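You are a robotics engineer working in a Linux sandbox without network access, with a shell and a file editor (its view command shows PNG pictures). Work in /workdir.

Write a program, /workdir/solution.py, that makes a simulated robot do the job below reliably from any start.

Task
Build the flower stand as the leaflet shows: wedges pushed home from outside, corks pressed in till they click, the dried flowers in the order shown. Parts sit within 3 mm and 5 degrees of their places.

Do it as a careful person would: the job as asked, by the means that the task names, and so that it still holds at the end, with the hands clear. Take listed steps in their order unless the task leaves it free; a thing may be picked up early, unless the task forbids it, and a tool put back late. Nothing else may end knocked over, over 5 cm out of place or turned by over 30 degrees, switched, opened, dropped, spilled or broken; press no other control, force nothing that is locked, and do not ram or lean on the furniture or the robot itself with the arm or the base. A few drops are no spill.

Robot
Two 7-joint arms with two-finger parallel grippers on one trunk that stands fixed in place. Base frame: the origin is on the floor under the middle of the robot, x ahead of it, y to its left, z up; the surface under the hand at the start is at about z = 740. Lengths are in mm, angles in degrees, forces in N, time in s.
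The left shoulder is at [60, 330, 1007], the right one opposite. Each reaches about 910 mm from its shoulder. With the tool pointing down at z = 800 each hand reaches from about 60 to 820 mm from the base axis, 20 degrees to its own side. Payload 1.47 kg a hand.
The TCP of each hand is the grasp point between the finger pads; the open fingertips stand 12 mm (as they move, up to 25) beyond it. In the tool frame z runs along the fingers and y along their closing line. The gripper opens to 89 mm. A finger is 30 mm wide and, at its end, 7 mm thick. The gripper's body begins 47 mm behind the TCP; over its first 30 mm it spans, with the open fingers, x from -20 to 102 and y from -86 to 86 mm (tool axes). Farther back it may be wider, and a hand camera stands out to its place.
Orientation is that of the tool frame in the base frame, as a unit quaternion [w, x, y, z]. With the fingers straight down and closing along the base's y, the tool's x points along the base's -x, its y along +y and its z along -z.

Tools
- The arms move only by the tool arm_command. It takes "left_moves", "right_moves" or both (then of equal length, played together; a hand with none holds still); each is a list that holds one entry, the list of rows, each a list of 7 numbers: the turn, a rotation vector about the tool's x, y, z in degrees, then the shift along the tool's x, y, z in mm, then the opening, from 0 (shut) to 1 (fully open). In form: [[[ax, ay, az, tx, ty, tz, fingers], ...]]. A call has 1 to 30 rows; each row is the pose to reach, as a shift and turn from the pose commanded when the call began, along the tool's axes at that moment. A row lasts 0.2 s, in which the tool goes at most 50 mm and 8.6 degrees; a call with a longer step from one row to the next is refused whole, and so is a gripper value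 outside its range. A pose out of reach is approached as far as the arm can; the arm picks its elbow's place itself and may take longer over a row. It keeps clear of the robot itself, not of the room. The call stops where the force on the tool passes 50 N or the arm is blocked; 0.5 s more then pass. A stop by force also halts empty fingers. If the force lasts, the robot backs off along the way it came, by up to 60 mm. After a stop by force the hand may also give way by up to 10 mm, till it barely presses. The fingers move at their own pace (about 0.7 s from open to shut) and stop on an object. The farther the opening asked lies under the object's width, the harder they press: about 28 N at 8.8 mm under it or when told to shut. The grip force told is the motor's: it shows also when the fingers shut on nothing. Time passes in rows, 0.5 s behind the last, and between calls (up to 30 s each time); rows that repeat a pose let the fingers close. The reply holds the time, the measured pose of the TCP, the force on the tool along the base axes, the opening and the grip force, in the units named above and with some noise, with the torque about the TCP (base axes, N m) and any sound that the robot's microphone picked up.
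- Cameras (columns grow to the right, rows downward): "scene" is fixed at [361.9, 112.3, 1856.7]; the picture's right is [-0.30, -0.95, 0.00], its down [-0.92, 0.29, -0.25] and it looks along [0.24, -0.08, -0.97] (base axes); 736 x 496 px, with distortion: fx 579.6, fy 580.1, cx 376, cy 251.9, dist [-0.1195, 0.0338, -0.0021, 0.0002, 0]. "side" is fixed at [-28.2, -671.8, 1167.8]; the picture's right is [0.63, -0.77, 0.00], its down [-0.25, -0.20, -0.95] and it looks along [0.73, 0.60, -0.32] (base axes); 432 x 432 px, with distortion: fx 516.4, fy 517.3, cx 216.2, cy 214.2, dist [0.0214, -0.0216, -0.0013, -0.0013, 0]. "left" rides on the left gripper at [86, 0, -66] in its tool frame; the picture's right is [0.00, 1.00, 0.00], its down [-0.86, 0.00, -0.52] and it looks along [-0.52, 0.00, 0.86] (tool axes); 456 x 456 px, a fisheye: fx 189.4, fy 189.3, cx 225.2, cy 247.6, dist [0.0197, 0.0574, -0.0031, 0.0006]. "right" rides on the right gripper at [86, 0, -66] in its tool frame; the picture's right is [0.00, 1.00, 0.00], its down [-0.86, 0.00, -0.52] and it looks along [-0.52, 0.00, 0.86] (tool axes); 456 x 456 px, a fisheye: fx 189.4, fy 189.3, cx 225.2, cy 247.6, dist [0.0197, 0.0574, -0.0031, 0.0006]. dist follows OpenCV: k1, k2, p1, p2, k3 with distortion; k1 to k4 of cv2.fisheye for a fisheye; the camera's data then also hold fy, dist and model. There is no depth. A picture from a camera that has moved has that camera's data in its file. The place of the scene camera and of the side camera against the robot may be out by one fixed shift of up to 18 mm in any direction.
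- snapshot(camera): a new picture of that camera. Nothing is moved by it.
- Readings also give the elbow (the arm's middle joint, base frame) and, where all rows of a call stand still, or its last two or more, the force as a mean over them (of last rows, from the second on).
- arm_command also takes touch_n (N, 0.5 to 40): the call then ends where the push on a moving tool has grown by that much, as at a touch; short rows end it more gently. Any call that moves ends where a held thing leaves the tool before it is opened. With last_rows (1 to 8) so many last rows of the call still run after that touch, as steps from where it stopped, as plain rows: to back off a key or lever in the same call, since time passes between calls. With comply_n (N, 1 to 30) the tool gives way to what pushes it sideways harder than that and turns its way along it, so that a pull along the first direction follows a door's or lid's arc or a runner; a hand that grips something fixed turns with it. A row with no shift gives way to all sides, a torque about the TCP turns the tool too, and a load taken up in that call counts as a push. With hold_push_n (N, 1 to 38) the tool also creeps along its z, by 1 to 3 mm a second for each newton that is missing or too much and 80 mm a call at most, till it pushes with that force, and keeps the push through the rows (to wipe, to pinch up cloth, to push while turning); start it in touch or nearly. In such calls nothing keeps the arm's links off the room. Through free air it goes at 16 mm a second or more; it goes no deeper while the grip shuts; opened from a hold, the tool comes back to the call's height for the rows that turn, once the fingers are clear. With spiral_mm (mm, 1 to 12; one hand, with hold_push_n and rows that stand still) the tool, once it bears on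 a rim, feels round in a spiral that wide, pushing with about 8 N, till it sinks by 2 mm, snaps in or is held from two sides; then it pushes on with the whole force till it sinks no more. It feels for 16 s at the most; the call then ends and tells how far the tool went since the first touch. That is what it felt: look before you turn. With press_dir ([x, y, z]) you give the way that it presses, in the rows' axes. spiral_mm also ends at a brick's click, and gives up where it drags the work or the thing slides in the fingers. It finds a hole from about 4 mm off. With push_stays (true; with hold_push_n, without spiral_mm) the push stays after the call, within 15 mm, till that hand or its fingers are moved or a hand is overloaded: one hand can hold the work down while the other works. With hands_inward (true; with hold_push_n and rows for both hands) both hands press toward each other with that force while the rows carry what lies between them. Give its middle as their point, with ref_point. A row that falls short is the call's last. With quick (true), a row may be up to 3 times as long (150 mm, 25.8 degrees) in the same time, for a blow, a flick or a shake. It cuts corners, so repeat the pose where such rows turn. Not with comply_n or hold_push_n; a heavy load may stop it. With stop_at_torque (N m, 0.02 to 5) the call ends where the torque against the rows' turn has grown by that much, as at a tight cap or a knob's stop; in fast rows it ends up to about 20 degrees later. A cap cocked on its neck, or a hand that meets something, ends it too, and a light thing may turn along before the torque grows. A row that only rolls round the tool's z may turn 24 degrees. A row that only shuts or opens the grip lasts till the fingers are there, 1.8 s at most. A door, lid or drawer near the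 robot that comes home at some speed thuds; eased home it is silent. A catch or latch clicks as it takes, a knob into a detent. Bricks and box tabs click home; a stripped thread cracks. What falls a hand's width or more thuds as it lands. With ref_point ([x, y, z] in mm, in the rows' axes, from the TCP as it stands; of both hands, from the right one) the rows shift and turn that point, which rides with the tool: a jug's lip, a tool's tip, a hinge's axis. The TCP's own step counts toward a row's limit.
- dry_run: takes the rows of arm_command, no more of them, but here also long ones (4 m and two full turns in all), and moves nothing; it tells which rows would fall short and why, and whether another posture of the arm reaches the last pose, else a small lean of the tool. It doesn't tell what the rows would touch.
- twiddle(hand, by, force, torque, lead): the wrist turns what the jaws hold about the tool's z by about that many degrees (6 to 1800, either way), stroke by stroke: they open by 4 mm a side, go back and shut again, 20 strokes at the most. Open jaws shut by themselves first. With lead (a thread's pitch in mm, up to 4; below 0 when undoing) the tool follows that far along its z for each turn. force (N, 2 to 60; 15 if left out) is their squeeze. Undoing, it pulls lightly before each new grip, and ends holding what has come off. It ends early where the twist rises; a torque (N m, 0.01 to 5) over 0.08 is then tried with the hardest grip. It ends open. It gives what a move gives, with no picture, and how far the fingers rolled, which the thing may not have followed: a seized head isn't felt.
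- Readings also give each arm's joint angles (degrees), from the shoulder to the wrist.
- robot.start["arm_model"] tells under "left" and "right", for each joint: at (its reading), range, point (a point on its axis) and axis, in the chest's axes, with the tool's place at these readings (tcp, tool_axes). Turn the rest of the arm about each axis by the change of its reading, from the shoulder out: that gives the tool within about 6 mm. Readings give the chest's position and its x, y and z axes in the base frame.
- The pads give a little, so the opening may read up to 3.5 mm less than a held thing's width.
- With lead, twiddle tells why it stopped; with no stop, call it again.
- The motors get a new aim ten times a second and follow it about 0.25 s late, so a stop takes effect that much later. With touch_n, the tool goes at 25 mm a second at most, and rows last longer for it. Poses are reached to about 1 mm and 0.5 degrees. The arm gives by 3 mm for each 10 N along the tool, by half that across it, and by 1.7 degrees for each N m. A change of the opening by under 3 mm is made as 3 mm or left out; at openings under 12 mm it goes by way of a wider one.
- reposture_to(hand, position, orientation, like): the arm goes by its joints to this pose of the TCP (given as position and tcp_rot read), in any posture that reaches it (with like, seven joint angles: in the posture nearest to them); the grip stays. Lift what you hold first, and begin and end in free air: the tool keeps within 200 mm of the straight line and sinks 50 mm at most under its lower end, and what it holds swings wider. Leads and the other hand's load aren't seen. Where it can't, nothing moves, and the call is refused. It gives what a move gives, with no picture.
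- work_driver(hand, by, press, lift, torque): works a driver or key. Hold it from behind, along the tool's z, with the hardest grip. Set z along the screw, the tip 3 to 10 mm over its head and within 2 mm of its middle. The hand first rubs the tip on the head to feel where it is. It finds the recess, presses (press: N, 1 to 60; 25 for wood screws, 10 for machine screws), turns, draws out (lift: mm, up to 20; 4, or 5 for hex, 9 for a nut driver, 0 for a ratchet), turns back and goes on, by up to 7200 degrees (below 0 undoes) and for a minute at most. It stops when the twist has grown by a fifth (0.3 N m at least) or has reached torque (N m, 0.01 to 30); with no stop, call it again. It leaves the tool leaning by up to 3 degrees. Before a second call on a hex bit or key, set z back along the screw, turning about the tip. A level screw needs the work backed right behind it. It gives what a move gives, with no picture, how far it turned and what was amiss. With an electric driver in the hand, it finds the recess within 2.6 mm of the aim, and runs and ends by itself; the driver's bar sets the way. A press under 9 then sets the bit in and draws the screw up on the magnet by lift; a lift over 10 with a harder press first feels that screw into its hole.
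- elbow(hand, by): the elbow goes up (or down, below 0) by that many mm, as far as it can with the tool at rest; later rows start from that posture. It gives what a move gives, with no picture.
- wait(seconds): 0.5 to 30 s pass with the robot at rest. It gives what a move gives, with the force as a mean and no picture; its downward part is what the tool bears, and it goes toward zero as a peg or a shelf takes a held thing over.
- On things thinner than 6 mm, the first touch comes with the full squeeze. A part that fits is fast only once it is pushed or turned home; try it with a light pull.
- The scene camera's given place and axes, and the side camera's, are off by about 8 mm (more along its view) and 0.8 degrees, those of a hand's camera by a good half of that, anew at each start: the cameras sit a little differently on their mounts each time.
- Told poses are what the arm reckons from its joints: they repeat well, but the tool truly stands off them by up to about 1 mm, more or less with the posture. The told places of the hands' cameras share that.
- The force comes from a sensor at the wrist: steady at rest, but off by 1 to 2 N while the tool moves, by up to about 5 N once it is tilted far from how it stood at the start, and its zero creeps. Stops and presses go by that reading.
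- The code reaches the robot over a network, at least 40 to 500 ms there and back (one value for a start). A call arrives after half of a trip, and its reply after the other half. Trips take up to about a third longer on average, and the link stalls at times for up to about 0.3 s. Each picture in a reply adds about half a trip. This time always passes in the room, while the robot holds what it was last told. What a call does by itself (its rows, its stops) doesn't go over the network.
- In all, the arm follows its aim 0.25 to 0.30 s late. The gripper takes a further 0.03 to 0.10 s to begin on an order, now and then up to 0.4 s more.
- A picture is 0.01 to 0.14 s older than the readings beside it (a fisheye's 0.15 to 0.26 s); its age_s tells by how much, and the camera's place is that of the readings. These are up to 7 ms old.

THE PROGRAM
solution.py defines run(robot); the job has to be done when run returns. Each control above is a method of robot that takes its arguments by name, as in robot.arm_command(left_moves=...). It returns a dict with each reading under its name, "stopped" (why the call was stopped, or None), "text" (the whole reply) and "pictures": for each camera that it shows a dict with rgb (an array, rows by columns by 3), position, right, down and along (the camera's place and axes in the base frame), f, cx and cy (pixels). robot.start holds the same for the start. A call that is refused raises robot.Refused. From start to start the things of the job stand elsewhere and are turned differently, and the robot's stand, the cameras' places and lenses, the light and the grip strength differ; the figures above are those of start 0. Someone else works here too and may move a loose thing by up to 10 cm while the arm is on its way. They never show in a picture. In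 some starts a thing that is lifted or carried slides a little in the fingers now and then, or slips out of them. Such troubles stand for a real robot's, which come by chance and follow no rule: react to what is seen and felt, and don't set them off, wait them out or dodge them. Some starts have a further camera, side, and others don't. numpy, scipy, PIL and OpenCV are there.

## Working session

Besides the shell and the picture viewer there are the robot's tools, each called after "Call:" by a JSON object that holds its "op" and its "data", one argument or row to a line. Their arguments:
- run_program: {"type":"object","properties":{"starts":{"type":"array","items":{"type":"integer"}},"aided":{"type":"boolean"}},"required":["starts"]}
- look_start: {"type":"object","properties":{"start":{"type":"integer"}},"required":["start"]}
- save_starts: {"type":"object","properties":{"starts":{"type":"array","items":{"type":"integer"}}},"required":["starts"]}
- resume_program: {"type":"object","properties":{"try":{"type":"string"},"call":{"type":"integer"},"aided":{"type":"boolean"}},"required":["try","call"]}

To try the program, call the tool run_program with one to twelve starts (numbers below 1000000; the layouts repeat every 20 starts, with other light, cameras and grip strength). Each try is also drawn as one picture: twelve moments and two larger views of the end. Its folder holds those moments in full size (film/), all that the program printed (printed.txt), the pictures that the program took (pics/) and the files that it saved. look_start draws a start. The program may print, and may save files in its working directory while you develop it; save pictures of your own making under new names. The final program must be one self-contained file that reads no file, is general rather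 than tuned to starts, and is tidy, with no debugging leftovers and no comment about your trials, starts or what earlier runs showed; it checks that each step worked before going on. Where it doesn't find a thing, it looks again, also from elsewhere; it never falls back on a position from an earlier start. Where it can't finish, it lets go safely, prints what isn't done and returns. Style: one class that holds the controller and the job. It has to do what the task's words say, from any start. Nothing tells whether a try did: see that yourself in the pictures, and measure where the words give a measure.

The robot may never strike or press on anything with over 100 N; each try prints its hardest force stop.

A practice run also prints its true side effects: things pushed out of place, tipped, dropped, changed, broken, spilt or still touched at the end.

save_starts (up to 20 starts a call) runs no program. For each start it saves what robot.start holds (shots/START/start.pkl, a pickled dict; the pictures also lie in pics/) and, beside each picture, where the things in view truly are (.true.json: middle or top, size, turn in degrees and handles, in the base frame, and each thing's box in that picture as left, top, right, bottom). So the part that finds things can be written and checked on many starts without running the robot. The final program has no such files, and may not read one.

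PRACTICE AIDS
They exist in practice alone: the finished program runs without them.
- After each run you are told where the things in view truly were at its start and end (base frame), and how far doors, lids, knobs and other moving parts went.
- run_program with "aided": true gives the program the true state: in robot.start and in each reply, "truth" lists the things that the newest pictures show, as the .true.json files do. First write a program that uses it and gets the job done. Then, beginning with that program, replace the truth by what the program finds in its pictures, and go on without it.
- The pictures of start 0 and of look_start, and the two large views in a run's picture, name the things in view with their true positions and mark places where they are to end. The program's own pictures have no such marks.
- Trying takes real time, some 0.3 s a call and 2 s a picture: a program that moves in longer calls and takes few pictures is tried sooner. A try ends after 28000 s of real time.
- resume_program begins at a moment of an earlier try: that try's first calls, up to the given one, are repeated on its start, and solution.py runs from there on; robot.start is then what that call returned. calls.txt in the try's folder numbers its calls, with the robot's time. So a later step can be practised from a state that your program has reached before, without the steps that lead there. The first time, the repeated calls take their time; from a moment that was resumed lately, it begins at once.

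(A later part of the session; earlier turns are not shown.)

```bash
                leaps = np.abs(np.diff(joints.reshape(len(DRAGS), -1, 7), axis=1)).max((1, 2))
                strain = np.where(leaps < 80, strain.reshape(len(DRAGS), -1).max(1), np.inf)
                choices += [(cost, hand, grasp) for cost, grasp, poses in zip(strain, DRAGS, tools) if cost < 10
                            and self.headroom(heights, poses, gripper_cloud(grasp.opening, grasp.width, STAND_OFF)).min() > 5]
            if choices:
                return *min(choices, key=lambda choice: choice[0])[1:], way
        return None

    @staticmethod
    def planar(rows):
        """Poses on the table from rows of x, y and yaw."""
        return motions(np.c_[rows[:, :2], np.full(len(rows), TABLE)], np.outer(rows[:, 2], Z))
E
python3 - <<'E'
def sub(f,a,b):
    s=open(f).read(); assert s.count(a)==1,(f,a,s.count(a)); open(f,'w').write(s.replace(a,b))
f='/workdir/src/55_plan.py'
sub(f,'''    def free_table(self, things):
        """A flat map of how far each point of the table is from its edge and from these things."""
        free = (self.relief(things)[0] == TABLE).astype(np.uint8)
''','''    def free_table(self, things, lowest=TABLE):
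        """A flat map of how far each point is from these things, the leaflet, and ground under the lowest height."""
        heights = self.relief(things)[0]
        free = ((lowest <= heights) & (heights <= TABLE)).astype(np.uint8)
''')
sub(f,"if thing.kind in FLOWERS], TABLE_EDGE)","if thing.kind in FLOWERS], 0)")
sub('/workdir/src/32_move.py',"self.arms[hand].points[0]","self.shoulder(hand)")
E
cat > src/60_job.py <<'E'

    # ------------------------------------------------------------ taking and putting

    def close_on(self, hand, grasp, goal):
        """Goes from the stand-off to a grasp and shuts the fingers; returns whether they hold that width."""
        self.go(hand, goal @ shift(z=-24))
        if self.feel(hand, 3, goal) < 2.5 or self.feel(hand, 4, goal) < 2.5:
            self.grip(hand, 0)
            if abs(self.width(hand) - grasp.width) < min(2.5, grasp.width / 2):
                return True
        self.let_go(hand, grasp.opening)
        return False

    def let_go(self, hand, opening):
        self.load = None
        self.grip(hand, opening)
        self.back_off(hand)

    def pick(self, move):
        thing, hand, grasp = move.thing, move.hand, move.grasp
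        thing.pose, self.openings[hand] = move.pose, grasp.opening
        self.confirm(thing, self.look_from(hand, thing.pose @ grasp.pose @ shift(z=-STAND_OFF)))
        goal = thing.pose @ grasp.pose
        if not self.close_on(hand, grasp, goal):
            self.lose(thing)
            raise RuntimeError(f'the fingers missed the {thing.kind}')
        off = (inverse(goal) @ self.tool(hand))[:3, 3] * (1, 0, 1)
        self.load = Record(thing=thing, hand=hand, width=self.width(hand),
                           grasp=Record(**{**vars(grasp), 'pose': grasp.pose @ pose(off)}))
        thing.home = False
        self.go(hand, moved(self.tool(hand), 45 * Z), pace=12)

    def park(self, move):
        """Puts the load down on the table, to be taken in another way."""
        thing, hand, grasp = self.load.thing, self.load.hand, self.load.grasp
        goal = move.place @ grasp.pose
        self.travel(hand, moved(goal, 25 * Z))
        self.feel(hand, 3, moved(goal, -5 * Z))
        self.let_go(hand, grasp.opening)
        self.lose(thing)

    def aim(self, move, short, aside=0.0):
        """The tool's pose with the load so far short of its seat."""
        return self.seat_pose(move.thing.kind, move.seat, short) @ shift(y=aside) @ move.symmetry @ self.load.grasp.pose

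    def line_up(self, move):
        """Looks and corrects till the load hangs before its seat."""
        hand, start = move.hand, norm(STEPS[move.thing.kind].entry)
        for _ in range(4):
            self.sight([self.look(hand), *self.second_view(move)])
            if apart(self.tool(hand), self.aim(move, start)) < 2.5:
                return
            if apart(self.tool(hand), self.aim(move, start)) > 12:
                raise RuntimeError('the stand or the load has moved')
            self.go(hand, self.aim(move, start))

    def second_view(self, move):
        """The hand that holds a flower hides its foot, so the other hand looks at that if it can."""
        if move.thing.kind not in FLOWERS:
            return []
        hand, gripper = other_hand(move.hand), Record(pose=self.tool(move.hand), shape=gripper_shape(3))
        try:
            _, (tool,) = self.vantages([hand], carry(move.thing.pose, 15 * Z), 1, (20, 40), (80, 115, 160), [gripper])
        except RuntimeError:
            return []
        view = self.look_from(hand, tool)
        return [view]

    def lower_in(self, move):
        """Lowers the load into its seat; where it stays on the rim, it is lined up anew and then feels round."""
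        hand, short, start = move.hand, move.grasp.short, norm(STEPS[move.thing.kind].entry)
        flower = move.thing.kind in FLOWERS
        for attempt in range(3):
            self.line_up(move)
            goal = self.aim(move, short - (0 if short else 3))
            left = self.feel(hand, 3 if flower else 5, self.aim(move, start), goal)
            if left > 6 and not flower:
                left = self.feel(hand, 7, goal)
            if left > 7.5 and attempt and not flower:
                self.push_down(hand, 7, spiral_mm=3)
                self.go(hand, moved(self.tool(hand), 3.5 * Z))
                left = self.tool(hand)[2, 3] - goal[2, 3]
            self.log('lowered', move.thing.kind, 'left %.1f' % left)  #DBG
            if left < 7.5:
                return
            self.go(hand, moved(self.tool(hand), (start - short - left) * Z + 3 * Z), pace=15)
        raise RuntimeError(f'the {move.thing.kind} does not go in')

    def slide_in(self, move):
        """Slides a wedge into its post. The stand yields before a wedge that misses, so it is the camera that tells."""
        hand, wedge = move.hand, move.thing
        for aside in (0, 0.7, -0.7, 1.4, -1.4):
            self.line_up(move)
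            self.feel(hand, 4, self.aim(move, 28, aside), self.aim(move, 17, aside))
            way = self.seat_pose('wedge', move.seat)[:3, 0]
            self.sight([self.look(hand)], moved(self.plinth.pose, -7 * way))
            out = (wedge.pose - self.seat_pose('wedge', move.seat))[:3, 3] @ way
            self.log('wedge out %.1f' % out, aside)  #DBG
            if out < 21:
                self.feel(hand, 4, moved(self.tool(hand), (move.grasp.short - out) * (way + Z / 16)))
                return
            self.go(hand, moved(self.tool(hand), (28 - out) * way), pace=10)
        raise RuntimeError('the wedge does not go in')

    def seat(self, move):
        """Puts the load in its seat, lets go of it and makes sure that it stays there."""
        thing, hand = move.thing, move.hand
        self.travel(hand, self.aim(move, norm(STEPS[thing.kind].entry)))
        (self.slide_in if thing.kind == 'wedge' else self.lower_in)(move)
        self.load, thing.seat, opening = None, move.seat, move.grasp.opening
        if thing.kind in FLOWERS:
            *steps, opening = np.linspace(12, 2 * thing.shape.corners[:, 0].max() + 5, 4)
            for step in steps:
                self.grip(hand, step)
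        self.let_go(hand, opening)
        self.check_seated([thing], [self.look(hand)])

    # ------------------------------------------------------------ the steps

    def drag(self, post):
        """Slides the plinth, by a post that stands in it, to where both hands can work on it."""
        plan = self.plan_drag(post)
        if plan:
            hand, grasp, way = plan
            grip, self.openings[hand] = STEPS['post'].seats[post.seat] @ grasp.pose, grasp.opening
            self.log('drag', hand, way[0][:2, 3].round(), round(heading(way[0][:, 0])), way[-1][:2, 3].round(), round(heading(way[-1][:, 0])))  #DBG
            self.sight([self.look_from(hand, self.plinth.pose @ grip @ shift(z=-STAND_OFF))])
            if apart(self.plinth.pose, way[0]) > 5 or not self.close_on(hand, grasp, self.plinth.pose @ grip):
                raise RuntimeError('the fingers missed the post')
            start = self.tool(hand)
            self.go(hand, *[moved(place @ grip, (start - place @ grip)[2, 3] * Z) for place in way[1:]], pace=25)
            for thing in self.stand():
                thing.pose = self.tool(hand) @ inverse(start) @ thing.pose
            self.let_go(hand, grasp.opening)
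            self.check_seated([post], [self.look(hand)])
        post.home = True

    def work_on(self, thing, options, *left_out):
        """Brings a hand over a seated part; returns it with its grasp and the pose at which it does its work."""
        symmetries = thing.shape.symmetries
        hand, grasp, k = self.best_hold(self.seat_pose(thing.kind, thing.seat) @ symmetries, options,
                                        self.relief(self.known(thing, *left_out)))
        self.openings[hand], grip = grasp.opening, symmetries[k] @ grasp.pose
        goal = self.seat_pose(thing.kind, thing.seat) @ grip
        self.check_seated([thing], [self.look_from(hand, goal @ shift(z=-40))])
        if apart(goal, self.seat_pose(thing.kind, thing.seat) @ grip) > 12:
            raise RuntimeError('the stand has moved')
        return hand, grasp, self.seat_pose(thing.kind, thing.seat) @ grip

    def pinch(self, wedge):
        """Pushes a wedge home, with one finger on its head and the other behind the post."""
        hand, grasp, goal = self.work_on(wedge, PINCHES, self.holder('wedge', wedge.seat))
        self.go(hand, goal @ shift(z=-16))
        if self.feel(hand, 4, goal) < 2.5:
            self.grip(hand, 0)
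        width = self.width(hand)
        self.let_go(hand, grasp.opening)
        self.log('pinched', width)  #DBG
        if width < 27:
            self.lose(wedge)
        if not 27 <= width < 31.5:
            raise RuntimeError('the wedge is not home')
        wedge.home = True
        self.check_seated([wedge], [self.look(hand)])

    def press(self, cork):
        """Presses a cork in, ever harder, till it clicks. The arm bends outward under the push, and aims against that."""
        hand, _, goal = self.work_on(cork, PRESSES)
        self.go(hand, moved(goal, 12 * Z))
        self.clicked, last = False, 0
        if self.feel(hand, 3, moved(goal, -4 * Z)) < 8:
            inward = unit((self.shoulder(hand) - goal[:3, 3]) * (1, 1, 0))
            for force in (16, 27, 38):
                if not self.clicked:
                    self.push_down(hand, force, 0.15 * (force - last) * inward)
                    last = force
            if not self.clicked:
                self.go(hand, moved(self.tool(hand), -4 * Z), moved(self.tool(hand), -4 * Z), pace=1)
        self.go(hand, moved(self.tool(hand), 0.5 * last * Z), moved(self.tool(hand), (30 + 0.5 * last) * Z), pace=10)
        self.log('pressed', last, self.clicked)  #DBG
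        if not self.clicked:
            raise RuntimeError('the cork did not click')
        cork.home = True

    def fetch(self, kind):
        """Brings a part of that kind to a seat, or a stage nearer to it."""
        things = [self.load.thing] if self.load else [thing for thing in self.of_kind(kind) if thing.seat is None]
        for thing in things:
            if thing.pose is not None and not (self.load or thing.clear or self.plainly_seen(thing)):
                place = self.middle(thing)
                for other in things:
                    if other.pose is not None and norm(self.middle(other) - place) < 40:
                        self.lose(other)
                return
        things = [thing for thing in things if thing.pose is not None]
        if not things:
            return self.survey()
        for parks in (0, 250):
            moves = [self.plan(thing, self.free_seats(kind), parks) for thing in things]
            move = min(moves, key=lambda move: move.cost + 8 * move.pose[2, 2])
            if move.cost < DETOUR + 4:
                break
        self.log('PLAN', kind, move.hand, 'seat', move.seat, 'cost %.1f' % move.cost, 'grasp', [g is move.grasp for g in GRASPS[kind] + [move.grasp]].index(True), self.middle(move.thing).round(), 'park %s' % move.place[:3, 3].round() if move.seat is None else '')  #DBG
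        if move.cost == np.inf:
            for thing in things:
                thing.clear = False
            raise RuntimeError(f'no way was found to bring the {kind} to its seat')
        if not self.load:
            self.pick(move)
        (self.park if move.seat is None else self.seat)(move)

    @staticmethod
    def plainly_seen(thing):
        """Whether a look from afar will do: it does for what stands upright and is not tiny."""
        return thing.kind != 'wedge' and thing.pose[2, 2] > 0.99 and (thing.level or thing.kind in FLOWERS)

    def open_step(self):
        """The kind of part that the leaflet asks for next, and the seated part of it that isn't yet home."""
        for kind in STEPS:
            loose = [thing for thing in self.of_kind(kind) if thing.seat is not None and not thing.home
                     and kind in ('post', 'wedge', 'cork')]
            if loose or self.free_seats(kind):
                return kind, (loose or [None])[0]
        return None, None

    def next_step(self):
        """Does what is next to do; returns whether the stand is done."""
        lost = [thing for thing in self.things if thing.pose is None and thing.last is not None]
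        kind, loose = self.open_step()
        if self.load:
            self.fetch(self.load.thing.kind)
        elif lost:
            self.inspect(lost[0].last)
        elif self.plinth.pose is None:
            self.survey()
        elif loose:
            {'post': self.drag, 'wedge': self.pinch, 'cork': self.press}[kind](loose)
        elif kind:
            self.fetch(kind)
        else:
            hand, tools = self.vantages(HANDS, carry(self.plinth.pose, (0, -15, 90)), 2, (25, 45), (115, 160, 210))
            self.check_seated(self.stand()[1:], [self.look_from(hand, tool) for tool in tools])
            return True
        return False

    def withdraw(self):
        """Puts down what a hand still holds, and takes both hands clear."""
        for hand in HANDS * 2:
            try:
                if self.load:
                    move = self.plan(self.load.thing, [], 250)
                    self.park(move) if move.cost < np.inf else self.set_down()
                if apart(self.tool(hand), AT_EASE[hand]) > 20:
                    self.travel(hand, AT_EASE[hand])
            except (RuntimeError, self.robot.Refused) as trouble:
                print('While withdrawing:', trouble)

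    def set_down(self):
        hand = self.load.hand
        self.feel(hand, 3, moved(self.tool(hand), (TABLE - self.tool(hand)[2, 3]) * Z))
        self.let_go(hand, self.load.grasp.opening)

    def build(self):
        done, trouble = False, 'too many steps'
        for _ in range(250):
            try:
                done = self.next_step()
            except (RuntimeError, self.robot.Refused) as setback:
                self.setbacks, trouble = self.setbacks + 1, setback
                self.log('SETBACK', setback)  #DBG
            except LookupError as missing:
                self.setbacks, trouble = np.inf, missing
            if done or self.setbacks > 25:
                break
        self.setbacks = 0
        self.withdraw()
        if done:
            print('The flower stand is built.')
        else:
            left = [kind for kind in STEPS if self.free_seats(kind) or kind == self.open_step()[0]]
            print(f'Not done: {", ".join(left) or "the last check"} ({trouble}).')
E
cat > src/80_dbg.py <<'E'

    def log(self, *words):
        if not hasattr(self, 'file'):
            self.file = open('log.txt', 'w')
        print('%6.1f' % self.state['time'], *words, file=self.file, flush=True)

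    def after_call(self, control, arguments):
        s = self.state
        self.calls = getattr(self, 'calls', 0) + 1
        hand = arguments.get('hand') or [k for k in arguments if k.endswith('_moves')][0][:-6]
        rows = arguments.get(hand + '_moves', [[]])[0]
        extra = {k: v for k, v in arguments.items() if k in ('touch_n', 'hold_push_n', 'spiral_mm')}
        tool = self.tool(hand)
        self.log('   #%d' % self.calls, hand[0], 'rows%d' % len(rows) if rows else 'repost', *['%s=%s' % kv for kv in extra.items()], np.round(tool[:3, 3], 1), 'lean %.0f' % np.degrees(np.arccos(np.clip(-tool[2, 2], -1, 1))), 'J', np.round(self.joints(hand)).astype(int), 'F', s[hand + '_wrist_force'], 'w', self.width(hand), (s['stopped'] or '')[:110], s.get('heard') or '')

    def look(self, hand):
        reply = self.robot.snapshot(camera=hand)
        self.calls = getattr(self, 'calls', 0) + 1
        view = self.take_view(hand, reply['pictures'][hand])
        view.call, view.width = self.calls, self.width(hand)
        tr = reply.get('truth') or []
        tr = tr['things'] if isinstance(tr, dict) and 'things' in tr else tr
        if isinstance(tr, dict):
            tr = [t for v in tr.values() for t in (v['things'] if isinstance(v, dict) else v)]
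        view.truth = tr
        self.log('   #%d' % self.calls, 'look', hand)
        return view

    def keep(self, tag, views, **more):
        import pickle
        if not hasattr(self, 'kept'):
            self.kept, self.count = open('kept.pkl', 'wb'), 0
        self.count += 1
        self.truth = [t for view in views for t in getattr(view, 'truth', [])]
        strip = lambda t: {k: v for k, v in vars(t).items() if k != 'shape'}
        index = lambda thing: [thing is t for t in self.things].index(True)
        if 'thing' in more:
            more['thing'] = index(more['thing'])
        pickle.dump(dict(tag=tag, n=self.count, more=more, things=[strip(t) for t in self.things], mounts=self.mounts, whites=self.whites,
                         state={k: v for k, v in self.state.items() if k not in ('pictures', 'truth')}, openings=self.openings,
                         load=self.load and dict(thing=index(self.load.thing), hand=self.load.hand, width=self.load.width, grasp=vars(self.load.grasp)),
                         views=[dict(hand=v.hand, call=getattr(v, 'call', 0), tool=v.gripper.pose, width=getattr(v, 'width', 89), truth=getattr(v, 'truth', []),
                                     lens={k: x for k, x in v.lens.items() if k != 'rgb'}) for v in views]), self.kept)
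        self.kept.flush()
        self.log('  keep', self.count, tag)

    def report(self, tag, things):
        names = {'plinth': 'stand plinth', 'post': 'stepped post', 'tube': 'glass tube', 'sign': 'slate sign', **{f: f + ' stem' for f in FLOWERS}}
        words = []
        for thing in things:
            if thing.pose is None:
                words.append(thing.kind + ' LOST')
                continue
            corners = thing.shape.corners
            centre, tilt = carry(thing.pose, (corners.min(0) + corners.max(0)) / 2), np.degrees(np.arccos(np.clip(thing.pose[2, 2], -1, 1)))
            word = '%s (%.1f %.1f %.1f) y%.0f t%.0f%s' % (thing.kind, *centre, heading(thing.pose[:, 0]), tilt, 'L' if thing.level else '')
            true = [t for t in self.truth if t['name'] == names.get(thing.kind, thing.kind)]
            if true:
                t = min(true, key=lambda t: norm(centre - t['centre']))
                n = 360 / len(thing.shape.symmetries)
                word += ' ERR[%.1f %.1f %.1f y%.0f t%.0f]' % (*(centre - t['centre']), (heading(thing.pose[:, 0]) - t['yaw'] + n / 2) % n - n / 2 if n > 20 and tilt < 45 else 0, tilt - t['tilt'])
            words.append(word)
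        self.log(' ', tag, ' | '.join(words))
E
cat > src/90_run.py <<'E'


def run(robot):
    StandBuilder(robot).build()
E
cat > src/91_dbgrun.py <<'E'


def run(robot):
    import traceback, time
    builder = StandBuilder(robot)
    try:
        builder.build()
    except Exception:
        builder.log(traceback.format_exc())
        print('CRASH', traceback.format_exc()[-300:])
    builder.log('END cpu %.0f' % time.process_time())
    print('t', builder.state['time'], 'setbacks', open('log.txt').read().count('SETBACK'))
E
cat > build.py <<'E'
import glob,sys,os,re
def build(final=False):
    out=''
    for f in sorted(glob.glob('/workdir/src/[0-9]*.py')):
        n=os.path.basename(f)
        if final and 'dbg' in n: continue
        s=open(f).read()
        if final: s=''.join(l for l in s.splitlines(True) if '#DBG' not in l)
        out+=s
    return out
if __name__=='__main__':
    open('/workdir/solution.py','w').write(build('final' in sys.argv))
E
python3 -c "
import build; s=build.build(); open('tmp/sol.py','w').write(s); compile(s,'sol','exec'); print(len(s.splitlines()))"
```

```text
1887
```

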